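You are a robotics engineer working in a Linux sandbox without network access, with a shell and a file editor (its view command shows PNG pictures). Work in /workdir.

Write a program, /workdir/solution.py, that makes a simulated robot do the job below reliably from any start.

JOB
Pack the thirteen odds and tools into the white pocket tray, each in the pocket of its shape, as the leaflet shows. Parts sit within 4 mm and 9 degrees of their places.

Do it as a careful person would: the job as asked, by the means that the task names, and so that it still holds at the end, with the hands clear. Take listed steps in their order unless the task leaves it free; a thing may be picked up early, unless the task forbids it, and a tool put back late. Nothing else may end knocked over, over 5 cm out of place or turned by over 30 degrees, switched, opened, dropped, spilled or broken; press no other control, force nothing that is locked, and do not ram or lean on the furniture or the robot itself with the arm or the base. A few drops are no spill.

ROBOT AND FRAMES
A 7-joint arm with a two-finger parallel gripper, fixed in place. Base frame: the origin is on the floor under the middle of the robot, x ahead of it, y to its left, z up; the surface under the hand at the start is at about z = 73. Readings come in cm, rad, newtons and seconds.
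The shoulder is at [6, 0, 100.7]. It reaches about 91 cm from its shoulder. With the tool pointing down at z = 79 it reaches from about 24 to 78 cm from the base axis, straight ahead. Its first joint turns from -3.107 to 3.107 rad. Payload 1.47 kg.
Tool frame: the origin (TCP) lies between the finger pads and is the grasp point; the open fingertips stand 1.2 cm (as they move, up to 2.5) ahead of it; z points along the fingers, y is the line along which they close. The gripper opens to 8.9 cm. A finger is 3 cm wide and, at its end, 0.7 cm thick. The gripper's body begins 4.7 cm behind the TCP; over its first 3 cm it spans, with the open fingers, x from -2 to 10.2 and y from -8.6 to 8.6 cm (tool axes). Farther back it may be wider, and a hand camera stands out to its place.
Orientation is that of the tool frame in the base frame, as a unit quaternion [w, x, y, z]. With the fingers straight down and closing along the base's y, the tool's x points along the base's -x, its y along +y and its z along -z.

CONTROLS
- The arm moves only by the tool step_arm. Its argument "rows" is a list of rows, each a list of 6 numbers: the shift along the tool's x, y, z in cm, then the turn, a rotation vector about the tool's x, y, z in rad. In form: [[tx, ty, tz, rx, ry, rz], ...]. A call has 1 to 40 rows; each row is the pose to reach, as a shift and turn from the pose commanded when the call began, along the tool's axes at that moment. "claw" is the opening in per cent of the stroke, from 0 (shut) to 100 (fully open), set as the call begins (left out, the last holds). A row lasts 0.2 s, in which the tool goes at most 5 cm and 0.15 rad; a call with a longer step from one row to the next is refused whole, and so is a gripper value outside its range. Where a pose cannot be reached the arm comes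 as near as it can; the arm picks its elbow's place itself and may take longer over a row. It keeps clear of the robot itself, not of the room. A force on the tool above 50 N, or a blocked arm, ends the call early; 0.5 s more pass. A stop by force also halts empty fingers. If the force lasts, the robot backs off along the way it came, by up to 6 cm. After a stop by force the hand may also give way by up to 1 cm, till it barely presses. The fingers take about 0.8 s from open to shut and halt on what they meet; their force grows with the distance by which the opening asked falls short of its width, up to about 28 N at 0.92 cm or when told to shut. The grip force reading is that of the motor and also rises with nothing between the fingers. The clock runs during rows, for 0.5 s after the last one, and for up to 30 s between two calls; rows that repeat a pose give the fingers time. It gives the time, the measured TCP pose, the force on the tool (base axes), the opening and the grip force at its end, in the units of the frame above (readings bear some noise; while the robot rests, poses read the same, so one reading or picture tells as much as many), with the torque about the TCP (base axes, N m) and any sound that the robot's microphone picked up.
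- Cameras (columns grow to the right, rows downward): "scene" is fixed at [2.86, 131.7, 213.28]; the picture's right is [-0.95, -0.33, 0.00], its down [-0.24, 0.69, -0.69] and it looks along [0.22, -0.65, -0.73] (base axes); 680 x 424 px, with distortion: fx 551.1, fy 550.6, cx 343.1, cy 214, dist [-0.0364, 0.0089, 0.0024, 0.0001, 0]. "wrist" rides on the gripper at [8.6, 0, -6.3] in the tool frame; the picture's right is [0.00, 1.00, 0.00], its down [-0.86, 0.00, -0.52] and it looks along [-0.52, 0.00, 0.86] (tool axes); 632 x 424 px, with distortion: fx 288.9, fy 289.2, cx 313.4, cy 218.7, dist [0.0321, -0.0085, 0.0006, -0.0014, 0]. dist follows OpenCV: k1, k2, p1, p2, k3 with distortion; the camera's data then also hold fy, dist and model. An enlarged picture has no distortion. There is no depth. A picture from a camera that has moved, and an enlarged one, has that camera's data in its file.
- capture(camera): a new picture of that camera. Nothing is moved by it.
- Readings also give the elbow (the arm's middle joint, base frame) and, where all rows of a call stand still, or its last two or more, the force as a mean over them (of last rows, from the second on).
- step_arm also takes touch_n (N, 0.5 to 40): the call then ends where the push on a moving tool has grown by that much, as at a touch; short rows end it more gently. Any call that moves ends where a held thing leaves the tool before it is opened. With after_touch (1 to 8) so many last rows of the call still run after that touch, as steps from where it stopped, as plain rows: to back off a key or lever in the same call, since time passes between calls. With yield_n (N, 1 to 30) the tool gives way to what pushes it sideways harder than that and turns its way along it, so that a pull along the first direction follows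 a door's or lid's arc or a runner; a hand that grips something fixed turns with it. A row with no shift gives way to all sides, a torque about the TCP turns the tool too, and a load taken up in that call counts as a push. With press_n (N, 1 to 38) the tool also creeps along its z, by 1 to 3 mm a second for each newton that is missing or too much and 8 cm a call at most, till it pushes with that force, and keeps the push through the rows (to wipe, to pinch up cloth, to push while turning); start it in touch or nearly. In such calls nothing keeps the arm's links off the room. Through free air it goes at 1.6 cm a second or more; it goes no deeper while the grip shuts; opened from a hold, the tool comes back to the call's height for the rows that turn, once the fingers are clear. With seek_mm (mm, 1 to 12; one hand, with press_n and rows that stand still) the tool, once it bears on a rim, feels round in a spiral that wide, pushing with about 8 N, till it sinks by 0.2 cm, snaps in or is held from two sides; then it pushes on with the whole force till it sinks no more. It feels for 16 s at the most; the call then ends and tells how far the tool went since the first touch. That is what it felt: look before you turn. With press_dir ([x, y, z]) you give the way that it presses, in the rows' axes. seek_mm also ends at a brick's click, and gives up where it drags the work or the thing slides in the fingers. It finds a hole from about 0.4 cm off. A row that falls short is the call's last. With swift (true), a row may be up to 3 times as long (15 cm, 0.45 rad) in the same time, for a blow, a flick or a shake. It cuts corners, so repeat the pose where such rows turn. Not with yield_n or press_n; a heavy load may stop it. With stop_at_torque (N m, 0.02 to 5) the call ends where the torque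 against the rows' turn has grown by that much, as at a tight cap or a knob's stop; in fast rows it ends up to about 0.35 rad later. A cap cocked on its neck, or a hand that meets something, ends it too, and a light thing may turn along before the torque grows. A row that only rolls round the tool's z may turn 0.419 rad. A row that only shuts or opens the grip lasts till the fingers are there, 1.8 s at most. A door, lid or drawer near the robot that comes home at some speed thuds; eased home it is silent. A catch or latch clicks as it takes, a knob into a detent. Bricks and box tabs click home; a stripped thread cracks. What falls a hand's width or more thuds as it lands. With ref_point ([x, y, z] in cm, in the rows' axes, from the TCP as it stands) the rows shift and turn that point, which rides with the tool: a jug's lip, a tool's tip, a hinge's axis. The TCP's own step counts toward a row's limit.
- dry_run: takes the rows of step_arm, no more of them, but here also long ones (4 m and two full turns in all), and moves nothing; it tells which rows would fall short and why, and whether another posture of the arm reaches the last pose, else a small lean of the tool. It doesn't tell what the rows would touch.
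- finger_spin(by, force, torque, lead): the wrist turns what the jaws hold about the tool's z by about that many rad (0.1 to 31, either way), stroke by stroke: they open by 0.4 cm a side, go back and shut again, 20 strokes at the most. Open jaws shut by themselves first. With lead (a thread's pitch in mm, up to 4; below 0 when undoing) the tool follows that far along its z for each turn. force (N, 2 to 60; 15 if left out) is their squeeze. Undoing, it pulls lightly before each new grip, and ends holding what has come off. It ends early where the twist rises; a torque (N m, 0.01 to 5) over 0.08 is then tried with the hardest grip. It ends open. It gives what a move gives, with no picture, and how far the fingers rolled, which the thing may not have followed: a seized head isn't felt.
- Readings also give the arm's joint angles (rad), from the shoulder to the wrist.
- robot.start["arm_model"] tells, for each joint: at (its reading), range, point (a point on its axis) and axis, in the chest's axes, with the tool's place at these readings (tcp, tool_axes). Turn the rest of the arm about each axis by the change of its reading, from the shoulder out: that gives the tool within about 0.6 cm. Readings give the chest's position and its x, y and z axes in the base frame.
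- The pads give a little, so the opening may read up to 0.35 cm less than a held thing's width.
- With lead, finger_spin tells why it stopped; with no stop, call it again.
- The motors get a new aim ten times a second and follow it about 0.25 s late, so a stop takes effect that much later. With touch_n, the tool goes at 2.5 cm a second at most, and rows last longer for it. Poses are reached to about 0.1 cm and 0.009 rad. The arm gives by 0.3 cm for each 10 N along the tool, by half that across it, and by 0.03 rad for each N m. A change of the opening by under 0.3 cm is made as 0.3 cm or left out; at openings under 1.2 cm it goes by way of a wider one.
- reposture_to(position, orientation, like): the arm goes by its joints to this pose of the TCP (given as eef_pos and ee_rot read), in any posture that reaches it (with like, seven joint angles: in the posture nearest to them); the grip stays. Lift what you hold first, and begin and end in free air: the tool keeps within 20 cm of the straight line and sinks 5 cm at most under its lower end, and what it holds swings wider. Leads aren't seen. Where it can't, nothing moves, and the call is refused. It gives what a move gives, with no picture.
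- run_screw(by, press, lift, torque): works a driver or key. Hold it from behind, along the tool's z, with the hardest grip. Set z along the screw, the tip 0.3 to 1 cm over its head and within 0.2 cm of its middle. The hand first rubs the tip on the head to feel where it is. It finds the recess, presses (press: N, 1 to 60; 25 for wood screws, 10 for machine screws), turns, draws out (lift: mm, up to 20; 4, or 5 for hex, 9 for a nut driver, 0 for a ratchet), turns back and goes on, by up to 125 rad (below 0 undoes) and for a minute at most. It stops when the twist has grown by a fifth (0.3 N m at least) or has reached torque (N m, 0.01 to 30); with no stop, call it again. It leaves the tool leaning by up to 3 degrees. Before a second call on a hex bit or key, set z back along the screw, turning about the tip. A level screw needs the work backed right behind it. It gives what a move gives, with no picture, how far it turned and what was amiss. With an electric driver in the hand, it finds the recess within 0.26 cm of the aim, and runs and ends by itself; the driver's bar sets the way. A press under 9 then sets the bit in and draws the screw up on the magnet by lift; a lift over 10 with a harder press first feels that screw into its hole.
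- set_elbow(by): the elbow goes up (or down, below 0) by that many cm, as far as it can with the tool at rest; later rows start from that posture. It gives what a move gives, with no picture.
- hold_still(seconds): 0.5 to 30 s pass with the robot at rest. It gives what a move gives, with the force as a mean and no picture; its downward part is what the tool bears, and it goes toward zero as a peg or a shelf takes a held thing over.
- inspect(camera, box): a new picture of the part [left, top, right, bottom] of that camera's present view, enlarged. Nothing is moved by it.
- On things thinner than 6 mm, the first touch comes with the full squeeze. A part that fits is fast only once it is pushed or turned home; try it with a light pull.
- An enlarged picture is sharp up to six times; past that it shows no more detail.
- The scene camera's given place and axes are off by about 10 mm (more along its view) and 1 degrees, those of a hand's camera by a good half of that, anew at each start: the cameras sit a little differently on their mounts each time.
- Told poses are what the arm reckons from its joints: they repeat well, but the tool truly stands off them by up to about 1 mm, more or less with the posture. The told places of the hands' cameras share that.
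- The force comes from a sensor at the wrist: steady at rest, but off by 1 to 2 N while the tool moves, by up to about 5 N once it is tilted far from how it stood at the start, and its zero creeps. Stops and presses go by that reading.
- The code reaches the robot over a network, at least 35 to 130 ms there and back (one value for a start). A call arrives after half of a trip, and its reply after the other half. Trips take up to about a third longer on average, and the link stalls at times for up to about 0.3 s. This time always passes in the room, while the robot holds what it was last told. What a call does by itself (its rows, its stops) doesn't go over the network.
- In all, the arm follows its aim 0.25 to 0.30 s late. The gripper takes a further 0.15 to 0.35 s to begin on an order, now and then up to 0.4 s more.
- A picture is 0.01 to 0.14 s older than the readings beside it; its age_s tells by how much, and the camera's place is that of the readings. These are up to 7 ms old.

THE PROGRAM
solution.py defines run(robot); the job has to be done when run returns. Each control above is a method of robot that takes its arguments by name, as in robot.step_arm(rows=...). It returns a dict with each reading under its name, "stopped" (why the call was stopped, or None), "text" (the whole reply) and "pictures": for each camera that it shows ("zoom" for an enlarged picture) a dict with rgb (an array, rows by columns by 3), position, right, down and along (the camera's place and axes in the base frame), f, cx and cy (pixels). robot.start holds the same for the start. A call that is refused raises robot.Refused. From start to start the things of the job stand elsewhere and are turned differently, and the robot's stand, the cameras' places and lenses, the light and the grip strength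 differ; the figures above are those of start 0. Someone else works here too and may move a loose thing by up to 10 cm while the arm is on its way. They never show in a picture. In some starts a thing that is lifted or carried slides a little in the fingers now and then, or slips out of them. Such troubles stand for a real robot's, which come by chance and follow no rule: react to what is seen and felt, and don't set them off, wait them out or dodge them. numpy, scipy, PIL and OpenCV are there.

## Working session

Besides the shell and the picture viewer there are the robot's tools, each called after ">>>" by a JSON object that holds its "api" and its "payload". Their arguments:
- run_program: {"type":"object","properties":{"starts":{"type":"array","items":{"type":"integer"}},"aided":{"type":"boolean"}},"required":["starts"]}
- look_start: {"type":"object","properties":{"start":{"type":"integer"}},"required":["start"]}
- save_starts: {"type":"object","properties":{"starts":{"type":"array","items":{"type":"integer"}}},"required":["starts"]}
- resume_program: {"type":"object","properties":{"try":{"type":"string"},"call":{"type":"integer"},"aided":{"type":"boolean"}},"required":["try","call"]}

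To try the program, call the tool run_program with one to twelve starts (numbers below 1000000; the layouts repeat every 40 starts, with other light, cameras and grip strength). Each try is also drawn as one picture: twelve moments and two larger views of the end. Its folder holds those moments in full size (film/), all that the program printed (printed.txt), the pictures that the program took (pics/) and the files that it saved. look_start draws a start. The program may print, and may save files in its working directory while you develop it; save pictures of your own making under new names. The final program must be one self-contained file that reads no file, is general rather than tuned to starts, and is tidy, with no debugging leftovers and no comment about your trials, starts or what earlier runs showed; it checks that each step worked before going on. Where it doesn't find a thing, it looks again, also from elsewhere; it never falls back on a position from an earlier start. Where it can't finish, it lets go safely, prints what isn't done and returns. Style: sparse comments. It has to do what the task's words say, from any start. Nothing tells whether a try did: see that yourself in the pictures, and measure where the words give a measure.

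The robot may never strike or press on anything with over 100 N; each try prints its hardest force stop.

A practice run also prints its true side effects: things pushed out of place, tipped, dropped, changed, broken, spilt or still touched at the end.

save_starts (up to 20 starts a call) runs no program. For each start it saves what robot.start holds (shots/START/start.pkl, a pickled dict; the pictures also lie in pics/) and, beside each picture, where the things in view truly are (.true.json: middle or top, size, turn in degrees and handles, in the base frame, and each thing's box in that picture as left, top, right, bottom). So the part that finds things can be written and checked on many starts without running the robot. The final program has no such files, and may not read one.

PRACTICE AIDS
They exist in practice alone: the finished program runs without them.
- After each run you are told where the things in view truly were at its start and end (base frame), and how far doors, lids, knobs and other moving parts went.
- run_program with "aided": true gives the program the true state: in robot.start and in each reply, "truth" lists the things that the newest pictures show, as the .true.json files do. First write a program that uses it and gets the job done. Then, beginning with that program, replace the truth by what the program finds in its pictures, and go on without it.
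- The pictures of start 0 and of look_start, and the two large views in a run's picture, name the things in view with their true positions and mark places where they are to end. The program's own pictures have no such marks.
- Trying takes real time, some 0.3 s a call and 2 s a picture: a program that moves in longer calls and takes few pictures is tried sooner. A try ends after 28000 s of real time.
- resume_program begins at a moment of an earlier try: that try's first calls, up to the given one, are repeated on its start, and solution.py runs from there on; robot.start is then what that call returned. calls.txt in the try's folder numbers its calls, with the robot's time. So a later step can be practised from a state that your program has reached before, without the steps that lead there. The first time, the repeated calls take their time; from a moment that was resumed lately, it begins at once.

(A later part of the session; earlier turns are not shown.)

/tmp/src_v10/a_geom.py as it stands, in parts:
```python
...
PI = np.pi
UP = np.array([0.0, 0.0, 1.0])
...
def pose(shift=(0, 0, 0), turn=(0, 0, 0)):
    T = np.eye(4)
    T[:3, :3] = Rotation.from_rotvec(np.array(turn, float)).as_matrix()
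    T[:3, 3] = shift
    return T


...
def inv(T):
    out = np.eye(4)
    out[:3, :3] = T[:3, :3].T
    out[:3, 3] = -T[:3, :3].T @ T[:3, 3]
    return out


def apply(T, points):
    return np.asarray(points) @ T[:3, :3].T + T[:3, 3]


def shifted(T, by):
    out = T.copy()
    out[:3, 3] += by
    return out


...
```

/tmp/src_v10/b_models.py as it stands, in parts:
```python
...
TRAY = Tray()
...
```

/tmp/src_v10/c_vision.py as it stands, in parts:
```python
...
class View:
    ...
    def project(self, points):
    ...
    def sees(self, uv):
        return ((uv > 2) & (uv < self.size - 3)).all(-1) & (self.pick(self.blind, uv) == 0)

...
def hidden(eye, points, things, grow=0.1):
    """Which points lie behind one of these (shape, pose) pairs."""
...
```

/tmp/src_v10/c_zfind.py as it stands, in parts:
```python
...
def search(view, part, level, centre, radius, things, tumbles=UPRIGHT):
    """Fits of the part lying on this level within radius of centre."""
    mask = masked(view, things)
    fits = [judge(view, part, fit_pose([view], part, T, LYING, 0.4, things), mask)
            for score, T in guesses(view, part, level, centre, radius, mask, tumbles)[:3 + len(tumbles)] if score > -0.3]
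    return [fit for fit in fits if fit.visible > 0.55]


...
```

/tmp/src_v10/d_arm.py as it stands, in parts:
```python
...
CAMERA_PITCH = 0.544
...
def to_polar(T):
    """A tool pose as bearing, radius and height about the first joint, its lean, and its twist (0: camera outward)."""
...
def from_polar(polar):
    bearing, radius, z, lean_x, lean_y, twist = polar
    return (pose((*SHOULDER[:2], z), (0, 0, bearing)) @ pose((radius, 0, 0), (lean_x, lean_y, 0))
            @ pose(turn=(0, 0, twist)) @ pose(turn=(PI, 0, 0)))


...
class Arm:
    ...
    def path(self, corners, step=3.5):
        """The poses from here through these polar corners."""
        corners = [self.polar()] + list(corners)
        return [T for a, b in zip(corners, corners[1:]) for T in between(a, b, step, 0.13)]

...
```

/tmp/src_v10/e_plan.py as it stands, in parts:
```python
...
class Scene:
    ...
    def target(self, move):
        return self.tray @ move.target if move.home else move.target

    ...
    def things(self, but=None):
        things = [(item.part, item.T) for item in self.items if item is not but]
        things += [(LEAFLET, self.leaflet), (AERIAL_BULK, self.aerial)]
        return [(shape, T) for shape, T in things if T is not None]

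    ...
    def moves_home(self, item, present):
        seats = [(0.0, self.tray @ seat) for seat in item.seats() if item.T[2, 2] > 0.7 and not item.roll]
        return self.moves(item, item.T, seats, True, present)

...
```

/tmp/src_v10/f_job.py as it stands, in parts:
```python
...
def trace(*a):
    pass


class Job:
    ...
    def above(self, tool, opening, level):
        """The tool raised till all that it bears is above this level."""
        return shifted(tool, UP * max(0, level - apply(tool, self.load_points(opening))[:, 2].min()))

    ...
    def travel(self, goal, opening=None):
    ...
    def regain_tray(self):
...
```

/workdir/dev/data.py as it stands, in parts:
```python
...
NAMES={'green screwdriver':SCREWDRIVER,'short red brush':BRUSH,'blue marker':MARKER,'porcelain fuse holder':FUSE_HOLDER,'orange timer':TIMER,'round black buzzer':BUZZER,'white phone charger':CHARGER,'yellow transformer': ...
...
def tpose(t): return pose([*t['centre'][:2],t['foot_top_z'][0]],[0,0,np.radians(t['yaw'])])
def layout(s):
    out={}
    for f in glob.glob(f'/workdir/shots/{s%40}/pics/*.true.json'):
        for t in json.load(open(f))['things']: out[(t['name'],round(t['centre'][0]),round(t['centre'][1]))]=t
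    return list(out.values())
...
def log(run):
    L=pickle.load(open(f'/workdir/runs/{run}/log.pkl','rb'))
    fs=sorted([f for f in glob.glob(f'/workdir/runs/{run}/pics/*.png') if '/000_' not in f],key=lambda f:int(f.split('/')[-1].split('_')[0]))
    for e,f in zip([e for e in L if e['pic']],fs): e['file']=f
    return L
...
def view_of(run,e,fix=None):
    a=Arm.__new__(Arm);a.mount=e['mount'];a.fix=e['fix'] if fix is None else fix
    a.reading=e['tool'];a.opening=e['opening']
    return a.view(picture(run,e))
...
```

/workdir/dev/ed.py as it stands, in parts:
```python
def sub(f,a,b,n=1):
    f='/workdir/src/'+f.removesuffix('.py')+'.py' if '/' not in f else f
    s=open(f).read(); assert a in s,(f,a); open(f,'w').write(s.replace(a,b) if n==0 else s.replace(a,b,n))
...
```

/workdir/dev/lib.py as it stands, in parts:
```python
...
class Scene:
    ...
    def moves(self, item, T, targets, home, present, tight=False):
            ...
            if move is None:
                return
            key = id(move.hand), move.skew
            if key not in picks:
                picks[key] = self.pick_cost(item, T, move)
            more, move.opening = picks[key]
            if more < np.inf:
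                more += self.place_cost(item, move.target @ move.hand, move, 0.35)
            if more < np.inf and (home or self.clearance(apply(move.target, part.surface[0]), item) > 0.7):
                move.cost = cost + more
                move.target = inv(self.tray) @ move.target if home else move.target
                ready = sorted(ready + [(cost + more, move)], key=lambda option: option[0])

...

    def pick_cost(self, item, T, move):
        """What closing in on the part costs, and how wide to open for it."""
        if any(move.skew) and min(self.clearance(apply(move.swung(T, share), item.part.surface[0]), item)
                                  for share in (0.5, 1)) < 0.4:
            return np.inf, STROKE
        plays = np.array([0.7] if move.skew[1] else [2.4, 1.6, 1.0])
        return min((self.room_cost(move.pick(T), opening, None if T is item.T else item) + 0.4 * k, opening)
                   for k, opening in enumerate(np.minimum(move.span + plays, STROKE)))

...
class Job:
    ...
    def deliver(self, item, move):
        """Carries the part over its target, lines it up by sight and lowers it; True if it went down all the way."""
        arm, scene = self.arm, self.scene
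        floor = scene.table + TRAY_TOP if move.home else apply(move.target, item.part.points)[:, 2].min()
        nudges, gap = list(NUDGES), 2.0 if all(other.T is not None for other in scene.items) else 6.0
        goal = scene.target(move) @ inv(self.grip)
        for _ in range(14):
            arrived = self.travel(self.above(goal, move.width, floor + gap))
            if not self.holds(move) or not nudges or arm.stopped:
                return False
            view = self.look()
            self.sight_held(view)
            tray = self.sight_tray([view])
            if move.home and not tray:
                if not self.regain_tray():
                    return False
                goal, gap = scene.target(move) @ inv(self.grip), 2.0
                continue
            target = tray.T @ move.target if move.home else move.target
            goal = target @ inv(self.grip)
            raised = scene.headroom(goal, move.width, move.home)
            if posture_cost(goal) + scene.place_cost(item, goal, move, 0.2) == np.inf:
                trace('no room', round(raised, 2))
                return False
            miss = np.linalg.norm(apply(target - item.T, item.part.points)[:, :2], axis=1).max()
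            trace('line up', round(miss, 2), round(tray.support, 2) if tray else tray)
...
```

```bash
cd /workdir && cat src/d_arm.py; cat build.sh; cat dev/ed.py; cat dev/data.py
```

```text
# ---------------------------------------------------------------- the arm

STROKE = 8.9
CAMERA_PITCH = 0.544


def tip_depth(opening):
    """How far the fingertips stand ahead of the TCP."""
    return np.sqrt(5.5 ** 2 - ((opening - 1.8) / 2) ** 2) - 2.97


def finger_hulls(opening):
    """Convex pieces of both fingers in the tool frame, a little oversize."""
    tip, gap = tip_depth(opening), opening / 2
    plate = box(-1.65, 1.65, gap - 0.12, gap + 0.85, tip - 1.6, tip + 0.12)
    shank = box(-1.7, 1.7, gap - 0.12, gap + 1.25, tip - 5.0, tip - 1.0)
    knuckle = np.vstack([box(-1.9, 1.9, gap + 0.3, gap + 2.0, tip - 5.5, tip - 3.5),
                         box(-1.9, 1.9, gap + 0.3, gap + 4.6, tip - 7.0, tip - 5.2)])
    return [piece * (1, side, 1) for piece in (plate, shank, knuckle) for side in (1, -1)]


def pad_frame(tool, opening):
    """The frame in the middle of the pads: y the way they close, z upward."""
    level = unit(np.cross(tool[:3, 1], UP))
    return frame(level, tool[:3, 1], np.cross(level, tool[:3, 1]), apply(tool, (0, 0, tip_depth(opening) - 0.8)))


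def to_polar(T):
    """A tool pose as bearing, radius and height about the first joint, its lean, and its twist (0: camera outward)."""
    offset = T[:3, 3] - SHOULDER
    bearing = heading(offset)
    local = pose(turn=(0, 0, -bearing)) @ T
    axis = np.cross(-UP, local[:3, 2])
    lean = unit(axis) * np.arctan2(np.linalg.norm(axis), -local[2, 2])
    twist = heading((pose(turn=-lean) @ local)[:3, 0])
    return np.array([bearing, np.hypot(*offset[:2]), T[2, 3], lean[0], lean[1], twist])


def from_polar(polar):
    bearing, radius, z, lean_x, lean_y, twist = polar
    return (pose((*SHOULDER[:2], z), (0, 0, bearing)) @ pose((radius, 0, 0), (lean_x, lean_y, 0))
            @ pose(turn=(0, 0, twist)) @ pose(turn=(PI, 0, 0)))


def between(a, b, step, turn):
    """Poses after a up to b, both polar, so that the wrist never passes its stop."""
    length = np.linalg.norm([(b[0] - a[0]) * max(a[1], b[1]), b[1] - a[1], b[2] - a[2]])
    angle = np.hypot(abs(b[0] - a[0] + b[5] - a[5]) + 0.3 * abs(b[0] - a[0]), np.linalg.norm(b[3:5] - a[3:5]))
    count = int(max(1, np.ceil(length / step), np.ceil(angle / turn)))
    return [from_polar(a + (b - a) * (i + 1) / count) for i in range(count)]


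def straight(A, B, step, turn=0.1):
    change = turn_of(inv(A) @ B)
    shift = B[:3, 3] - A[:3, 3]
    count = int(max(1, np.ceil(np.linalg.norm(shift) / step), np.ceil(np.linalg.norm(change) / turn)))
    return [shifted(A @ pose(turn=change * t), shift * t) for t in (np.arange(count) + 1) / count]


class Arm:
    """The robot's calls in terms of poses. aim is the commanded pose of the tool, tool the measured one."""

    def __init__(self, robot):
        self.robot = robot
        self.offset, self.fix = np.zeros(3), np.eye(4)
        self.slipped_at = None
        self.note(robot.start)
        self.aim = self.tool
        self.mount = inv(self.tool) @ View(robot.start["pictures"]["wrist"]).told

    def note(self, reply):
        w, x, y, z = reply["ee_rot"]
        self.reading = pose(reply["eef_pos"], Rotation.from_quat([x, y, z, w]).as_rotvec())
        self.tool = shifted(self.reading, self.offset)
        self.opening = float(np.clip(reply["opening"], 0, STROKE))
        self.joints, self.clock, self.stopped = reply["joint angles"], reply["clock"], reply.get("stopped") or ""
        if "left the tool" in self.stopped:
            self.slipped_at = self.tool

    def polar(self):
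        polar = to_polar(self.aim)
        if abs(polar[5]) > 2.4 and abs(self.joints[6]) > 2:
            polar[5] = wrap(polar[5] + self.joints[6]) - self.joints[6]
        return polar

    def path(self, corners, step=3.5):
        """The poses from here through these polar corners."""
        corners = [self.polar()] + list(corners)
        return [T for a, b in zip(corners, corners[1:]) for T in between(a, b, step, 0.13)]

    def rows(self, poses):
        steps = [inv(self.aim) @ T for T in poses]
        return [[float(v) for v in (*step[:3, 3], *turn_of(step))] for step in steps]

    def follow(self, poses, opening=None, settle=2, **options):
        """Runs through these poses; False if the arm stopped or fell short."""
        poses = list(poses) + [poses[-1]] * settle
        if opening is not None:
            options["claw"] = float(np.clip(100 * opening / STROKE, 0, 100))
        for i in range(0, len(poses), 40):
            batch = poses[i:i + 40]
            try:
                self.note(self.robot.step_arm(rows=self.rows(batch), **options))
            except self.robot.Refused:
                trace('REFUSED')
                return False
            options.pop("claw", None)
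            miss = inv(batch[-1]) @ self.tool
            if self.stopped or np.linalg.norm(miss[:3, 3]) > 0.4 or np.linalg.norm(turn_of(miss)) > 0.04:
                trace('short', self.stopped[:60], miss[:3, 3].round(2), turn_of(miss).round(2)) if 'touch_n' not in options else 0
                self.aim = self.tool
                return False
            self.aim = batch[-1]
        return True

    def line(self, T, step=2.0, **options):
        return self.follow(straight(self.aim, T, step), **options)

    def rise(self, by):
        return self.line(shifted(self.aim, by * UP), step=1.2)

    def grip(self, opening):
        self.follow([self.aim], opening)

    def can_follow(self, poses):
        rows = np.array(self.rows(poses[i] for i in np.unique(np.linspace(0, len(poses) - 1, 40).round().astype(int))))
        for before, turn in zip(rows[:, 3:], rows[1:, 3:]):
            turn += 2 * PI * unit(turn) * np.round((before - turn) @ unit(turn) / (2 * PI))
        try:
            reply = self.robot.dry_run(rows=rows.tolist())
        except self.robot.Refused:
            return False
        trace('dry', reply["would fall short"][-150:]) if "would fall short" in reply else 0
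        return "would fall short" not in reply

    def reposture(self, polar):
        """Goes by the joints to this pose, with the elbow up and the wrist unflipped."""
        T = from_polar(polar)
        x, y, z, w = Rotation.from_matrix(T[:3, :3]).as_quat().tolist()
        try:
            self.note(self.robot.reposture_to(position=(T[:3, 3] - self.offset).tolist(), orientation=[w, x, y, z],
                                              like=[float(polar[0]), -0.2, 0, 1.9, 0, 1.45, -float(polar[5])]))
        except self.robot.Refused:
            trace('reposture refused')
            return False
        self.aim = self.tool
        trace('repostured', np.round(self.joints, 2), self.stopped)
        return not self.stopped

    def raise_elbow(self):
        try:
            self.note(self.robot.set_elbow(by=20))
        except self.robot.Refused:
            pass

    def view(self, picture):
        view = View(picture, self.fix)
        view.tool, view.reading = view.told @ inv(self.mount), self.reading
        for piece in finger_hulls(self.opening):
            view.cover(view.blind, apply(view.tool, piece))
        return view

    def look(self, box=None):
        """Takes a picture; its camera data also give the tool's pose more truly than the readings do."""
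        if box is None:
            view = self.view(self.robot.capture(camera="wrist")["pictures"]["wrist"])
            self.offset = (view.tool - self.reading)[:3, 3]
            self.aim = self.tool = view.tool
            return view
        return self.view(self.robot.inspect(camera="wrist", box=[int(v) for v in box])["pictures"]["zoom"])
#!/bin/sh
cd /workdir && cat src/*.py > dev/lib.py
[ "$1" = sol ] && python dev/strip.py
[ "$1" = dev ] && cat dev/lib.py dev/log_tail.py dev/run_tail.py > solution.py
exit 0
def sub(f,a,b,n=1):
    f='/workdir/src/'+f.removesuffix('.py')+'.py' if '/' not in f else f
    s=open(f).read(); assert a in s,(f,a); open(f,'w').write(s.replace(a,b) if n==0 else s.replace(a,b,n))
def between(f,a,b,new):
    f='/workdir/src/'+f.removesuffix('.py')+'.py' if '/' not in f else f
    s=open(f).read(); i=s.index(a); j=s.index(b,i) if b else len(s); open(f,'w').write(s[:i]+new+s[j:])
import sys,pickle,glob,json; sys.path.insert(0,'/workdir/dev')
from lib import *
np.set_printoptions(suppress=True,linewidth=200,precision=3)
NAMES={'green screwdriver':SCREWDRIVER,'short red brush':BRUSH,'blue marker':MARKER,'porcelain fuse holder':FUSE_HOLDER,'orange timer':TIMER,'round black buzzer':BUZZER,'white phone charger':CHARGER,'yellow transformer':TRANSFORMER,'dark red scent bottle':BOTTLE,'teal block battery':BATTERY,'tall blue capacitor':CAPACITOR,'round silver motor':MOTOR}
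NAME={v:k.split()[-1] for k,v in NAMES.items()}
def tpose(t): return pose([*t['centre'][:2],t['foot_top_z'][0]],[0,0,np.radians(t['yaw'])])
def layout(s):
    out={}
    for f in glob.glob(f'/workdir/shots/{s%40}/pics/*.true.json'):
        for t in json.load(open(f))['things']: out[(t['name'],round(t['centre'][0]),round(t['centre'][1]))]=t
    return list(out.values())
S8=(0,1,2,6,7,8,16,23,30,33,36,39)
def views008(s):
    fix=pickle.load(open('/workdir/dev/fix008.pkl','rb'))[s]
    out=[]
    V=pickle.load(open(f'/workdir/runs/008_start{s}/views.pkl','rb'))[:8]
    for v in V:
        w=View(v,fix)
        for h in finger_hulls(v['open']): w.cover(w.blind,apply(v['tool'],h))
        out.append(w)
    tr={}
    for v in V:
        for t in v['truth']: tr[(t['name'],round(t['centre'][0]),round(t['centre'][1]))]=t
    return out,list(tr.values())
def zooms0():
    he=pickle.load(open('/workdir/dev/he0.pkl','rb'))
    return [(View(v,pose(he[:3],he[3:6])),v['truth']) for v in pickle.load(open('/workdir/dev/views0.pkl','rb')) if v['name'] in NAMES]
def draw(im,w,P,T,col=(255,0,255),k=1):
    uv=w.project(apply(T,P.outline(apply(inv(T),w.eye),w.f*k,300)[0]))
    for p in uv: cv2.circle(im,tuple((((p+.5)*k-.5)*16).astype(int)),10,col,-1,cv2.LINE_AA,4)
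S9=(0,1,2,5,6,7,15,16,19,21,29,32)
def log(run):
    L=pickle.load(open(f'/workdir/runs/{run}/log.pkl','rb'))
    fs=sorted([f for f in glob.glob(f'/workdir/runs/{run}/pics/*.png') if '/000_' not in f],key=lambda f:int(f.split('/')[-1].split('_')[0]))
    for e,f in zip([e for e in L if e['pic']],fs): e['file']=f
    return L
def picture(run,e):
    c,p=list(e['pic'].items())[0]
    return dict(p,rgb=cv2.imread(e['file'])[:,:,::-1])
def view_of(run,e,fix=None):
    a=Arm.__new__(Arm);a.mount=e['mount'];a.fix=e['fix'] if fix is None else fix
    a.reading=e['tool'];a.opening=e['opening']
    return a.view(picture(run,e))
def load(run,fix=None):
    L=log(run);tr={}
    for e in L:
        for t in e['out'].get('truth') or (): tr[(t['name'],round(t['centre'][0]),round(t['centre'][1]))]=t
    return [view_of(run,e,fix) for e in L if 'tool' in e],list(tr.values())
ITEM={s[0]:s[1] for s in STEPS}
def sheet(ims,cols=3,size=(420,420),out='/tmp/a.png'):
    ims=[cv2.resize(i,size,interpolation=cv2.INTER_CUBIC) if i.shape[1::-1]!=size else i for i in ims]
    while len(ims)%cols: ims.append(np.zeros_like(ims[0]))
    cv2.imwrite(out,np.vstack([np.hstack(ims[i:i+cols]) for i in range(0,len(ims),cols)])[:,:,::-1])
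def crop(w,P,Ts,size=420,label='',margin=1.35):
    uv=w.project(apply(Ts[0],P.points)); c=(uv.min(0)+uv.max(0))/2; h=max(20,(uv.max(0)-uv.min(0)).max()/2*margin); k=size/2/h
    M=np.array([[k,0,size/2-k*c[0]],[0,k,size/2-k*c[1]]])
    im=cv2.warpAffine(w.rgb,M,(size,size),flags=cv2.INTER_CUBIC)
    for T,col in zip(Ts,((255,0,255),(0,255,255),(0,255,0))):
        if col is None: continue
        uv=w.project(apply(T,P.outline(apply(inv(T),w.eye),w.f*k/3,300)[0])); uv=uv[w.sees(uv)]
        for p in uv: cv2.circle(im,tuple(((p*k+M[:,2])*16).astype(int)),14,col,-1,cv2.LINE_AA,4)
    cv2.putText(im,str(label),(4,16),0,0.55,(255,255,0),1,cv2.LINE_AA)
    return im
def matches(w,P,T,reach=0.06,size=500,around=None,things=(),label=''):
    """crop with model outline (magenta) and found edges (green trusted)"""
    uv=w.project(apply(T,P.points if around is None else around)); c=(uv.min(0)+uv.max(0))/2; h=(uv.max(0)-uv.min(0)).max()/2*1.12; k=size/2/h
    M=np.array([[k,0,size/2-k*c[0]],[0,k,size/2-k*c[1]]]); im=cv2.warpAffine(w.rgb,M,(size,size),flags=cv2.INTER_CUBIC)
    m=match_outline(w,P,T,max(1.6,reach*w.f/np.linalg.norm(T[:3,3]-w.eye)),things)
    if m:
        for p,q,t in zip(w.project(apply(T,m[0])),m[2],m[3]):
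            cv2.circle(im,tuple(((p*k+M[:,2])*16).astype(int)),10,(255,0,255),-1,cv2.LINE_AA,4)
            if t>0.3: cv2.circle(im,tuple(((q*k+M[:,2])*16).astype(int)),10,(0,255,255),-1,cv2.LINE_AA,4)
    cv2.putText(im,str(label),(4,16),0,0.55,(255,255,0),1,cv2.LINE_AA)
    return im
def scene_at(L,n):
    st=[s for e in L if e['n']<=n for s in e.get('steps',())][-1][3]
    sc=Scene(); sc.tray=st['tray']; sc.leaflet=st['leaflet']
    for it in sc.items: it.T,it.packed=st['items'][it.name]; it.last=it.T
    return sc
def job_at(L,n):
    j=Job.__new__(Job); j.scene=scene_at(L,n); j.held=None; return j
def at(L,n): return [e for e in L if e['n']==n][0]
def against(sc,view,rims=True,tray=True):
    import copy
    view=copy.copy(view);view.odds_cache={}
    if tray: view.known=1-masked(view,[(TRAY_BULK,sc.tray)])|masked(view,sc.things())
    view.blind=view.blind.copy()
    if rims:
        for ring in TRAY.rings:
            pts=np.linspace(ring,np.roll(ring,-1,0),6,axis=1).reshape(-1,2)
            cv2.polylines(view.blind,[(16*view.project(apply(sc.tray,np.c_[pts,np.full(len(pts),TRAY_TOP)]))).astype(np.int32)],True,1,3,shift=4)
    return view
```

```bash
cd /workdir && grep -c "tray again" runs/0[34]*/printed.txt | grep -v ":0" | head -40; echo; python - <<'EOF'
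import glob,re,collections
import sys; sys.path.insert(0,'dev')
from data import *
C=collections.defaultdict(list)
for f in sorted(glob.glob('runs/0[34]*/printed.txt')):
    L=open(f).read().splitlines()
    for i,l in enumerate(L):
        m=re.search(r'move (.*) True .*\] \[(.*)\]',l)
        if m:
            p=np.array(m[2].split(),float); T=from_polar(p)
            tilt=round(float(np.arctan2(-T[2,0],-T[2,2])),1)
            nxt=[]
            for k in L[i+1:]:
                if ' move ' in k or k.startswith('move'): break
                nxt.append(k)
            if any('line up' in k or 'tray again' in k for k in nxt):
                C[tilt].append((f[5:-12],m[1],sum('tray again' in k for k in nxt),[k.split()[-1] for k in nxt if 'line up' in k]))
for t in sorted(C):
    print(t,len(C[t]),'regains',sum(c[2]>0 for c in C[t]), C[t][:8] if t>0.4 else [c for c in C[t] if c[2]][:5])
EOF
grep -n "class View" -A75 src/c_vision.py; grep -n "def match_outline" -A45 src/c_vision.py
```

```text
5:class View:
6-    """One picture and its camera. fix is the camera's true pose in the frame that the robot reports."""
7-
8-    def __init__(self, picture, fix=None):
9-        self.rgb = np.ascontiguousarray(picture["rgb"][..., :3])
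10-        self.smooth = cv2.GaussianBlur(self.rgb.astype(np.float32), (0, 0), 0.7)
11-        self.size = np.array(self.rgb.shape[1::-1])
12-        self.f = float(picture["f"])
13-        self.focal = np.array([self.f, picture.get("fy", self.f)])
14-        self.centre = np.array([picture["cx"], picture["cy"]])
15-        self.dist = np.array(picture.get("dist", np.zeros(5)), float)
16-        self.told = frame(picture["right"], picture["down"], picture["along"], picture["position"])
17-        self.pose = self.told if fix is None else self.told @ fix
18-        self.blind = np.zeros(self.rgb.shape[:2], np.uint8)
19-        self.known = np.zeros_like(self.blind)
20-        self.odds_cache = {}
21-
22-    @property
23-    def eye(self):
24-        return self.pose[:3, 3]
25-
26-    def project(self, points):
27-        local = (np.asarray(points) - self.eye) @ self.pose[:3, :3]
28-        depth = np.maximum(local[..., 2], 0.5)
29-        x, y = np.clip(local[..., 0] / depth, -9, 9), np.clip(local[..., 1] / depth, -9, 9)
30-        if self.dist.any():
31-            k1, k2, p1, p2, k3 = self.dist
32-            r = np.minimum(x * x + y * y, 2.5)
33-            gain = 1 + r * (k1 + r * (k2 + r * k3))
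34-            x, y = (x * gain + 2 * p1 * x * y + p2 * (r + 2 * x * x), y * gain + p1 * (r + 2 * y * y) + 2 * p2 * x * y)
35-        return np.stack([x, y], -1) * self.focal + self.centre
36-
37-    def on_level(self, pixels, z):
38-        """Where these pixels' rays meet the level z."""
39-        flat = (np.array(pixels, float).reshape(-1, 1, 2) - self.centre) / self.focal
40-        flat = cv2.undistortPoints(flat, np.eye(3), self.dist).reshape(-1, 2)
41-        rays = np.column_stack([flat, np.ones(len(flat))]) @ self.pose[:3, :3].T
42-        return self.eye + rays * ((z - self.eye[2]) / np.minimum(rays[:, 2], -0.05))[:, None]
43-
44-    def pick(self, image, uv):
45-        col = np.clip(uv[..., 0] + 0.5, 0, self.size[0] - 1).astype(int)
46-        row = np.clip(uv[..., 1] + 0.5, 0, self.size[1] - 1).astype(int)
47-        return image[row, col]
48-
49-    def sees(self, uv):
50-        return ((uv > 2) & (uv < self.size - 3)).all(-1) & (self.pick(self.blind, uv) == 0)
51-
52-    def sample(self, uv, image=None):
53-        uv = uv.astype(np.float32)
54-        return cv2.remap(self.smooth if image is None else image, uv[..., 0], uv[..., 1], cv2.INTER_LINEAR,
55-                         borderMode=cv2.BORDER_REPLICATE)
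56-
57-    def cover(self, mask, points):
58-        hull = cv2.convexHull(np.clip(self.project(points), -3000, 3000).astype(np.int32))
59-        cv2.fillConvexPoly(mask, hull, 1)
60-
61-    def without(self, loops):
62-        """A copy that is blind to these closed lines."""
63-        view = copy.copy(self)
64-        view.blind = self.blind.copy()
65-        lines = [np.linspace(loop, np.roll(loop, -1, 0), 6, axis=1).reshape(-1, 3) for loop in loops]
66-        cv2.polylines(view.blind, [(16 * self.project(line)).astype(np.int32) for line in lines], True, 1, 3, shift=4)
67-        return view
68-
69-    def against(self, ground):
70-        """A copy in which colours have to stand out from the pixels of this mask."""
71-        view = copy.copy(self)
72-        view.known, view.odds_cache = 1 - ground, {}
73-        return view
74-
75-    @functools.cached_property
76-    def cells(self):
77-        return colour_cell(self.smooth).astype(np.int16)
78-
79-    def odds(self, colour, lit=0.5):
80-        """For each colour cell, the log odds that it shows this material rather than just anything in the picture."""
143:def match_outline(view, model, T, reach, things):
144-    """The model's visible outline points, each with its normal in the picture, the edge found there and its trust."""
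145-    local, across, colours = model.outline(apply(inv(T), view.eye), view.f, 420)
146-    points = apply(T, local)
147-    uv = view.project(points)
148-    keep = view.sees(uv)
149-    keep[keep] = ~hidden(view.eye, points[keep], things)
150-    if keep.sum() < 8:
151-        return None
152-    points, uv, across = points[keep], uv[keep], across[keep] @ T[:3, :3].T
153-    normal = unit(view.project(points + 0.02 * across) - uv)
154-    if colours is None:
155-        along = unit(view.project(points + 0.02 * np.cross(across, T[:3, 2])) - uv)
156-        normal = unit(normal - along * (normal * along).sum(1, keepdims=True))
157-    return local[keep], normal, *find_edges(view, uv, normal, reach, None if colours is None else colours[:, keep])
158-
159-
160-def fit_pose(views, model, prior, spread, reach, things=(), base=None):
161-    """Moves a model onto the edges in these pictures. spread: the shifts and turns to expect, in the frame base."""
162-    middle = apply(prior, model.middle)
163-    base = pose(middle) if base is None else base
164-    spin = np.r_[0, 0, 0, base[:3, :3].T @ prior[:3, :3] @ model.axis]
165-    firm = np.diag(1 / np.array(spread, float) ** 2) + 1e5 * np.outer(spin, spin)
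166-    scales = np.array([view.f / np.linalg.norm(middle - view.eye) for view in views])
167-    finest = np.maximum(1.6, 0.035 * scales)
168-    widest = np.maximum(reach * scales, finest)
169-    count = 2 + int(np.log(widest / finest).max() / 0.4)
170-    x = np.zeros(6)
171-
172-    def placed(x):
173-        return base @ pose(x[:3], x[3:]) @ inv(base) @ prior
174-
175-    def misses(x):
176-        return np.concatenate([((views[k].project(apply(placed(x), local)) - found) * normal).sum(1)
177-                               for k, (local, normal, found, _) in matches.items()])
178-
179-    for reaches in [*np.geomspace(widest, finest, count), finest]:
180-        matches = {k: match for k, view in enumerate(views)
181-                   if (match := match_outline(view, model, placed(x), reaches[k], things))}
182-        if not matches:
183-            return Fit(placed(x))
184-        source = np.concatenate([np.full(len(match[0]), k) for k, match in matches.items()])
185-        trust = np.concatenate([match[3] for match in matches.values()])
186-        miss = misses(x)
187-        slope = np.column_stack([(misses(x + d) - miss) / 1e-4 for d in np.eye(6) * 1e-4])
188-        noise = (np.maximum(0.5, 0.02 * scales[source]) * np.maximum(1, np.sqrt(np.bincount(source) / 60))[source])
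```

```bash
cd /workdir && ls runs | sed 's/_start.*//' | sort | uniq -c | tail -22; ls runs/044* | head -20; head -c 1500 $(ls runs/044*/printed.txt | head -1); cat dev/log_tail.py dev/run_tail.py; grep -n "def hidden" -A22 src/c_vision.py; grep -n "class Tray" -A50 src/b_*.py | head -90
```

```text
      6 024
      1 026
      6 027
      1 028
      1 029
      1 030
      1 031
      8 032
      8 033
      2 034
      6 035
      6 036
      1 037
      6 038
      2 039
      6 040
      6 041
      6 042
      6 043
      6 044
      8 045
      8 046
runs/044_start300:
calls.txt
film
film.png
log.pkl
pics
printed.txt
solution.py
trace.txt

runs/044_start301:
calls.txt
film
film.png
log.pkl
pics
printed.txt
solution.py
trace.txt

cpu 45 calls 434


LOG = []
_look = Arm.look


class _Spy:
    def __init__(self, robot):
        self.r = robot; self.start = robot.start; self.Refused = robot.Refused; self.n = 0; self.truth = robot.start.get('truth')

    def __getattr__(self, name):
        def call(**kw):
            self.n += 1
            out = getattr(self.r, name)(**kw)
            self.truth = out.get('truth', self.truth)
            e = dict(n=self.n, call=name, kw={k: v for k, v in kw.items() if k != 'rows'}, rows=len(kw.get('rows', ())),
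                     out={k: v for k, v in out.items() if k != 'pictures'},
                     pic={c: {k: v for k, v in p.items() if k != 'rgb'} for c, p in out.get('pictures', {}).items()})
            LOG.append(e)
            return out
        return call


def _dump():
    import pickle
    pickle.dump(LOG, open('log.pkl', 'wb'))


def _look2(self, box=None):
    v = _look(self, box)
    LOG[-1].update(tool=self.reading, aim=self.aim, opening=self.opening, fix=self.fix, mount=self.mount)
    return v


Arm.look = _look2


_trace = []


def trace(*a):
    _trace.append(' '.join(str(x) for x in (_spy.n, *a)))
    if LOG:
        LOG[-1].setdefault('trace', []).append(a)


def _state(job):
    s = job.scene
    return dict(tray=s.tray, leaflet=s.leaflet, items={i.name: (i.T, i.packed) for i in s.items},
                held=job.held and (job.held.name, job.grip))


def _wrap(name):
    f = getattr(Job, name)

    def g(self, *a, **k):
        before = _state(self)
        e = LOG[-1] if LOG else {}
        out = f(self, *a, **k)
        if name == 'take':
            e = LOG[-1]
        e.setdefault('steps', []).append((name, [getattr(x, 'name', None) for x in a], before, _state(self)))
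        return out
    setattr(Job, name, g)


for _n in ('sight_held', 'seated', 'refresh', 'take'):
    _wrap(_n)


def hooks(job):
    pass


#HOOKS
def run(robot):
    global _spy
    import time
    np.set_printoptions(suppress=True, linewidth=200, legacy='1.25')
    _spy = _Spy(robot)
    try:
        job = Job(_spy)
        hooks(job)
        job.run()
    finally:
        _dump()
        open('trace.txt', 'w').write('\n'.join(_trace) + '\n')
        print('cpu', round(time.process_time()), 'calls', _spy.n)
91:def hidden(eye, points, things, grow=0.1):
92-    """Which points lie behind one of these (shape, pose) pairs."""
93-    out = np.zeros(len(points), bool)
94-    rays = points - eye
95-    for shape, T in things:
96-        to_middle = apply(T, shape.middle) - eye
97-        near = np.linalg.norm(np.cross(unit(rays), to_middle), axis=1) < shape.radius + grow
98-        if near.any():
99-            out[near] |= shape.cast(apply(inv(T), eye), rays[near] @ T[:3, :3], grow)[0] < 1
100-    return out
101-
102-
103-def find_edges(view, uv, normal, reach, colours=None):
104-    """Looks along each normal for an edge: between the given colours, or else from dark to bright."""
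105-    s = np.arange(-np.ceil(reach) - 2, np.ceil(reach) + 2.1, 0.5)
106-    line = uv[:, None] + s[:, None] * normal[:, None]
107-    rgb = view.sample(line)
108-    step = rgb[:, 4:] - rgb[:, :-4]
109-    level = (rgb[:, 4:] + rgb[:, :-4]).mean(2) / 2
110-    size = np.maximum(step.min(2), 0) * 1.7 if colours is None else np.linalg.norm(step, axis=2)
111-    strength = size / np.sqrt(level + 30) * 11
112-    worth = np.log(np.minimum(strength, 70) + 1e-3) - 0.5 * (s[2:-2] / (0.7 * reach)) ** 2
113-    fits = np.zeros_like(size)
src/b_models.py:21:class Tray:
src/b_models.py-22-    """The edges of the tray's top face; its frame lies on the table, x along the rows."""
src/b_models.py-23-
src/b_models.py-24-    middle, axis = np.array([0, 0, TRAY_TOP]), np.zeros(3)
src/b_models.py-25-    rings = [rectangle(0, 0, 30, 21)[::-1],
src/b_models.py-26-             stepped(-8.2, -13.625, -5.375, 1.625, 2.65, 1.05), rectangle(9.5, -8.2, 5.85, 2.65),
src/b_models.py-27-             rectangle(-7.5, -4, 12.25, 2.25), stepped(-4, 0.375, 6.475, 13.625, 1.85, 2.85),
src/b_models.py-28-             circle(-10.8, 1.2, 5.45), circle(-3.5, 1.2, 4.25), rectangle(4, 1.2, 5.05, 3.85),
src/b_models.py-29-             rectangle(11.2, 1.2, 4.25, 3.25), rectangle(-11, 7.4, 4.45, 2.45), rectangle(-5.2, 7.4, 1.95, 2.85),
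src/b_models.py-30-             circle(0, 7.4, 2.75), circle(5.2, 7.4, 2.75), circle(11.2, 7.4, 3.45)]
src/b_models.py-31-
src/b_models.py-32-    def __init__(self):
src/b_models.py-33-        points, across = [], []
src/b_models.py-34-        for k, ring in enumerate(self.rings):
src/b_models.py-35-            for a, b in zip(ring, np.roll(ring, -1, 0)):
src/b_models.py-36-                length = np.linalg.norm(b - a)
src/b_models.py-37-                count = 1 if len(ring) > 8 else int(length / (0.4 if k else 0.9))
src/b_models.py-38-                for t in (np.arange(count) + 1) / (count + 1):
src/b_models.py-39-                    points.append([*(a + t * (b - a)), TRAY_TOP])
src/b_models.py-40-                    across.append([(b - a)[1] / length, (a - b)[0] / length, 0])
src/b_models.py-41-        self.points, self.across = np.array(points), np.array(across)
src/b_models.py-42-
src/b_models.py-43-    def outline(self, *_):
src/b_models.py-44-        return self.points, self.across, None
src/b_models.py-45-
src/b_models.py-46-    def rims(self, T):
src/b_models.py-47-        return [apply(T, np.column_stack([ring, np.full(len(ring), TRAY_TOP)])) for ring in self.rings]
src/b_models.py-48-
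src/b_models.py-49-
src/b_models.py-50-TRAY = Tray()
src/b_models.py-51-TRAY_BULK = Shape([("white", box(-15.4, 15.4, -10.9, 10.9, 0, TRAY_TOP))])
src/b_models.py-52-
src/b_models.py-53-# The leaflet and its stand; the frame lies in the middle of the sheet's foot, x toward its back.
src/b_models.py-54-LEAFLET = Shape([("white", np.array([(x, y, z) for x, z in ((0, 0), (13.4, 26.5), (19.3, 0)) for y in (-21, 21)]))])
```

```bash
cd /workdir && cat > dev/t_sight.py <<'EOF'
import glob,re,collections
import sys; sys.path.insert(0,'dev')
from data import *
C=collections.defaultdict(list)
for f in sorted(glob.glob('runs/0[234]*/trace.txt')):
    L=open(f).read().splitlines()
    for i,l in enumerate(L):
        m=re.search(r'move (.*) True .*\] \[(.*)\]',l)
        if m:
            p=np.array(m[2].split(),float); T=from_polar(p)
            tilt=round(float(np.arctan2(-T[2,0],-T[2,2])),1)
            nxt=[]
            for k in L[i+1:]:
                if ' move ' in k: break
                nxt.append(k)
            if any('line up' in k or 'tray again' in k for k in nxt):
                C[tilt].append((f[5:-10],m[1],sum('tray again' in k for k in nxt),[k.split()[-1] for k in nxt if 'line up' in k]))
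for t in sorted(C):
    print(t,len(C[t]),'regains',sum(c[2]>0 for c in C[t]))
    for c in (C[t][-14:] if t>0.4 else [c for c in C[t] if c[2]][:5]): print('    ',c)
EOF
python dev/t_sight.py
```

```text
-1.0 1 regains 0
-0.8 11 regains 1
     ('038_start141', 'bottle', 2, ['0.87', '0.92', '0.86', '0.93'])
-0.6 1 regains 0
-0.5 16 regains 0
-0.3 25 regains 0
-0.2 29 regains 0
-0.1 3 regains 0
-0.0 700 regains 3
     ('023_start28', 'motor', 1, [])
     ('032_start74', 'second capacitor', 2, ['0.71', '0.7', '0.7', '0.69'])
     ('043_start74', 'second capacitor', 1, ['0.71', '0.71', '0.68'])
0.1 6 regains 0
0.2 2 regains 0
0.3 1 regains 0
0.8 2 regains 0
     ('033_start117', 'battery', 0, ['0.83', '0.77'])
     ('042_start117', 'battery', 0, ['0.79', '0.76'])
```

```bash
cd /workdir && ./build.sh && cat > dev/t_sight2.py <<'EOF'
import sys; sys.path.insert(0,'dev')
from data import *
import time
CAM=pose((8.6,0,-6.3),(0,-CAMERA_PITCH,0))@pose(turn=(0,0,PI/2))
print(CAM.round(2))
def shown(sc,tool,things):
    points=apply(sc.tray,TRAY.points); cam=tool@CAM
    local=apply(inv(cam),points)
    points=points[(np.abs(local[:,:2])<local[:,2:]*(1.05,0.7)).all(1)]
    return (~hidden(cam[:3,3],points,things)).sum()
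out=[]
for r in sorted(glob.glob('runs/04[0-4]*'))+['runs/033_start117']:
    run=r[5:]; L=log(run)
    for e in L:
        if any(t[0]=='line up' and len(t)>2 and t[2] for t in e.get('trace',())) and 'tool' in e:
            st=[s for s in e.get('steps',()) if s[0]=='sight_held']
            if not st: continue
            st=st[0][3]; sc=Scene(); sc.tray=st['tray']; sc.leaflet=st['leaflet']
            for it in sc.items: it.T,it.packed=st['items'][it.name]
            v=view_of(run,e)
            pts=apply(sc.tray,TRAY.points); keep=v.sees(v.project(pts)); keep[keep]=~hidden(v.eye,pts[keep],sc.things())
            t0=time.time(); p=shown(sc,v.tool,sc.things()); dt=time.time()-t0
            out.append((keep.sum(),p,run,e['n'],st['held'][0],round(float(np.arctan2(-v.tool[2,0],-v.tool[2,2])),1),round(dt*1e3),np.linalg.norm(sc.tray[:2,3]-v.tool[:2,3]).round()))
out.sort()
print(len(out),len(TRAY.points))
for o in out[:30]: print(o)
print([o for o in out if o[5]>0.4])
EOF
python dev/t_sight2.py; sed -n 188,205p src/c_vision.py
```

```text
[[ 0.   -0.86 -0.52  8.6 ]
 [ 1.    0.    0.    0.  ]
 [ 0.   -0.52  0.86 -6.3 ]
 [ 0.    0.    0.    1.  ]]
887 717
(np.int64(62), np.int64(51), '042_start117', 377, 'battery', 0.8, 2, np.float64(9.0))
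(np.int64(63), np.int64(50), '033_start117', 272, 'battery', 0.8, 2, np.float64(9.0))
(np.int64(65), np.int64(68), '041_start107', 382, 'buzzer', -0.5, 1, np.float64(23.0))
(np.int64(68), np.int64(375), '040_start64', 328, 'charger', 0.5, 3, np.float64(42.0))
(np.int64(72), np.int64(88), '044_start301', 253, 'bottle', -0.8, 1, np.float64(13.0))
(np.int64(72), np.int64(167), '042_start100', 607, 'second capacitor', 0.8, 3, np.float64(26.0))
(np.int64(73), np.int64(93), '043_start65', 461, 'bottle', 0.5, 1, np.float64(27.0))
(np.int64(74), np.int64(364), '042_start100', 228, 'fuse holder', 0.5, 2, np.float64(25.0))
(np.int64(78), np.int64(101), '044_start301', 251, 'bottle', -0.8, 1, np.float64(13.0))
(np.int64(79), np.int64(114), '043_start65', 459, 'bottle', 0.5, 1, np.float64(27.0))
(np.int64(80), np.int64(180), '042_start72', 772, 'second capacitor', 0.5, 2, np.float64(28.0))
(np.int64(81), np.int64(127), '042_start72', 711, 'second capacitor', 0.8, 3, np.float64(28.0))
(np.int64(89), np.int64(121), '040_start74', 442, 'motor', 0.0, 1, np.float64(13.0))
(np.int64(89), np.int64(142), '042_start72', 709, 'second capacitor', 0.8, 3, np.float64(28.0))
(np.int64(90), np.int64(148), '040_start72', 81, 'brush', -1.2, 1, np.float64(10.0))
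(np.int64(92), np.int64(119), '043_start74', 726, 'motor', 0.0, 1, np.float64(13.0))
(np.int64(95), np.int64(167), '042_start100', 471, 'bottle', -0.2, 1, np.float64(13.0))
(np.int64(96), np.int64(167), '041_start100', 346, 'bottle', -0.2, 1, np.float64(13.0))
(np.int64(101), np.int64(145), '043_start44', 384, 'transformer', 0.8, 3, np.float64(27.0))
(np.int64(103), np.int64(102), '040_start64', 700, 'motor', -0.0, 1, np.float64(13.0))
(np.int64(105), np.int64(98), '041_start103', 205, 'fuse holder', 0.8, 1, np.float64(24.0))
(np.int64(105), np.int64(198), '040_start72', 76, 'brush', -1.0, 1, np.float64(9.0))
(np.int64(106), np.int64(136), '043_start74', 724, 'motor', 0.0, 1, np.float64(13.0))
(np.int64(106), np.int64(137), '040_start74', 440, 'motor', 0.0, 1, np.float64(13.0))
(np.int64(107), np.int64(216), '042_start118', 507, 'motor', -0.0, 2, np.float64(13.0))
(np.int64(108), np.int64(102), '044_start304', 367, 'motor', -0.0, 1, np.float64(13.0))
(np.int64(108), np.int64(225), '044_start303', 386, 'motor', -0.0, 2, np.float64(13.0))
(np.int64(109), np.int64(227), '041_start102', 614, 'motor', -0.0, 2, np.float64(13.0))
(np.int64(110), np.int64(156), '043_start65', 656, 'motor', 0.0, 1, np.float64(13.0))
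(np.int64(110), np.int64(224), '042_start72', 844, 'motor', -0.0, 2, np.float64(13.0))
[(np.int64(62), np.int64(51), '042_start117', 377, 'battery', 0.8, 2, np.float64(9.0)), (np.int64(63), np.int64(50), '033_start117', 272, 'battery', 0.8, 2, np.float64(9.0)), (np.int64(68), np.int64(375), '040_start64', 328, 'charger', 0.5, 3, np.float64(42.0)), (np.int64(72), np.int64(167), '042_start100', 607, 'second capacitor', 0.8, 3, np.float64(26.0)), (np.int64(73), np.int64(93), '043_start65', 461, 'bottle', 0.5, 1, np.float64(27.0)), (np.int64(74), np.int64(364), '042_start100', 228, 'fuse holder', 0.5, 2, np.float64(25.0)), (np.int64(79), np.int64(114), '043_start65', 459, 'bottle', 0.5, 1, np.float64(27.0)), (np.int64(80), np.int64(180), '042_start72', 772, 'second capacitor', 0.5, 2, np.float64(28.0)), (np.int64(81), np.int64(127), '042_start72', 711, 'second capacitor', 0.8, 3, np.float64(28.0)), (np.int64(89), np.int64(142), '042_start72', 709, 'second capacitor', 0.8, 3, np.float64(28.0)), (np.int64(101), np.int64(145), '043_start44', 384, 'transformer', 0.8, 3, np.float64(27.0)), (np.int64(105), np.int64(98), '041_start103', 205, 'fuse holder', 0.8, 1, np.float64(24.0)), (np.int64(124), np.int64(100), '033_start117', 270, 'battery', 0.8, 2, np.float64(9.0)), (np.int64(128), np.int64(104), '042_start117', 375, 'battery', 0.8, 2, np.float64(9.0)), (np.int64(129), np.int64(153), '043_start44', 382, 'transformer', 0.8, 3, np.float64(28.0)), (np.int64(135), np.int64(142), '042_start100', 582, 'second capacitor', 0.8, 2, np.float64(27.0)), (np.int64(135), np.int64(143), '042_start100', 631, 'second capacitor', 0.8, 2, np.float64(27.0)), (np.int64(136), np.int64(196), '042_start100', 605, 'second capacitor', 0.8, 2, np.float64(27.0)), (np.int64(139), np.int64(157), '042_start100',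 174, 'fuse holder', 0.9, 1, np.float64(31.0)), (np.int64(139), np.int64(196), '042_start100', 654, 'second capacitor', 0.8, 2, np.float64(27.0)), (np.int64(144), np.int64(165), '042_start100', 629, 'second capacitor', 0.8, 2, np.float64(27.0)), (np.int64(144), np.int64(169), '042_start100', 580, 'second capacitor', 0.8, 2, np.float64(27.0)), (np.int64(154), np.int64(142), '043_start115', 416, 'transformer', 0.8, 2, np.float64(28.0)), (np.int64(165), np.int64(180), '040_start64', 173, 'fuse holder', 0.8, 1, np.float64(25.0)), (np.int64(173), np.int64(150), '043_start115', 414, 'transformer', 0.8, 2, np.float64(28.0)), (np.int64(183), np.int64(185), '040_start64', 171, 'fuse holder', 0.8, 1, np.float64(25.0)), (np.int64(191), np.int64(176), '041_start103', 180, 'fuse holder', 0.6, 2, np.float64(26.0)), (np.int64(303), np.int64(524), '042_start100', 226, 'fuse holder', 0.5, 2, np.float64(25.0)), (np.int64(330), np.int64(348), '043_start74', 341, 'transformer', 0.8, 2, np.float64(27.0)), (np.int64(338), np.int64(348), '043_start74', 364, 'transformer', 0.8, 2, np.float64(27.0))]
        noise = (np.maximum(0.5, 0.02 * scales[source]) * np.maximum(1, np.sqrt(np.bincount(source) / 60))[source])
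        step = np.zeros(6)
        for _ in range(4):
            weight = trust / (1 + ((miss + slope @ step) / (0.35 * reaches[source])) ** 2) ** 2 / noise ** 2
            step = -np.linalg.solve(slope.T @ (slope * weight[:, None]) + firm, slope.T @ (weight * miss) + firm @ x)
        x = x + step
    close = np.exp(-0.5 * (misses(x) / (0.55 * finest[source])) ** 2)
    return Fit(placed(x), float((np.minimum(1, 2 * trust) * close).mean()), len(source))
```

```bash
cd /workdir && cp -r src /tmp/src_v10b && python - <<'EOF'
import sys; sys.path.insert(0,'dev')
from ed import *
sub('d_arm','CAMERA_PITCH = 0.544\n','CAMERA_PITCH = 0.544\nCAMERA = pose((8.6, 0, -6.3), (0, -CAMERA_PITCH, 0)) @ pose(turn=(0, 0, PI / 2))\n')
sub('e_plan','''            if more < np.inf and (home or self''','''            if more < np.inf and home:
                more += self.sight_cost(item, move)
            if more < np.inf and (home or self''')
sub('e_plan','''    def pick_cost(self, item, T, move):''','''    def sight_cost(self, item, move):
        """What it costs if little of the tray shows to the hand's camera while the part hangs over its pocket."""
        T = shifted(move.target, (item.part.depth + 0.5) * UP)
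        camera, points = T @ move.hand @ CAMERA, apply(self.tray, TRAY.points)
        local = apply(inv(camera), points)
        points = points[(np.abs(local[:, :2]) < local[:, 2:] * (1.05, 0.7)).all(1)]
        shown = (~hidden(camera[:3, 3], points, self.things(item) + [(item.part, T)])).sum()
        return np.inf if shown < 75 else 0.05 * max(0, 110 - shown)

    def pick_cost(self, item, T, move):''')
sub('f_job','''        goal = scene.target(move) @ inv(self.grip)
        for _ in range(14):
            arrived = self.travel(self.above(goal, move.width, floor + gap))''','''        goal, unseen = scene.target(move) @ inv(self.grip), 0
        for _ in range(14):
            arrived = self.travel(self.above(goal, move.width, floor + gap))''')
sub('f_job','''            if move.home and not tray:
                if not self.regain_tray():
                    return False
''','''            if move.home and not tray:
                unseen += 1
                if not self.regain_tray() or unseen > 2:
                    return False
''')
EOF
./build.sh && cat > dev/t_sight3.py <<'EOF'
import sys; sys.path.insert(0,'dev')
from data import *
import time
real=Scene.sight_cost
def tilt(T): return round(float(np.arctan2(-T[2,0],-T[2,2])),2)
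for s in range(int(sys.argv[1]),40,2):
  for flip in (0,PI):
    tr=layout(s); sc=Scene()
    t=[t for t in tr if 'tray' in t['name']][0]; sc.tray=tpose(t)
    used=set()
    for it in sc.items:
        c=[k for k,t in enumerate(tr) if NAMES.get(t['name']) is it.part and k not in used]
        if not c: it.T=None; continue
        used.add(c[0]); it.T=tpose(tr[c[0]])@pose(turn=(0,0,flip*(it.part.turns!=1))); it.marks_read=bool(it.part.marks)
    present=from_polar([to_polar(sc.tray)[0],50,90,0,0,0])
    for it in sc.items:
        if it.T is None: continue
        Scene.sight_cost=lambda *a:0
        a=next(sc.moves_home(it,present),None)
        Scene.sight_cost=real
        b=next(sc.moves_home(it,present),None)
        if a is None or b is None or abs(a.cost-b.cost)>0.3:
            f=lambda m: m and (round(m.cost,1),tilt(sc.tray@m.target@m.hand))
            print(s,round(flip),it.name,f(a),'->',f(b),flush=True)
        it.T=sc.tray@it.seat; it.packed=True
EOF
(python dev/t_sight3.py 0 > /tmp/s0.txt 2>&1 &  python dev/t_sight3.py 1 > /tmp/s1.txt 2>&1; wait); sort -n /tmp/s0.txt /tmp/s1.txt
```

```text
20 0 marker None -> None
20 3 marker None -> None
39 3 battery None -> None
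```

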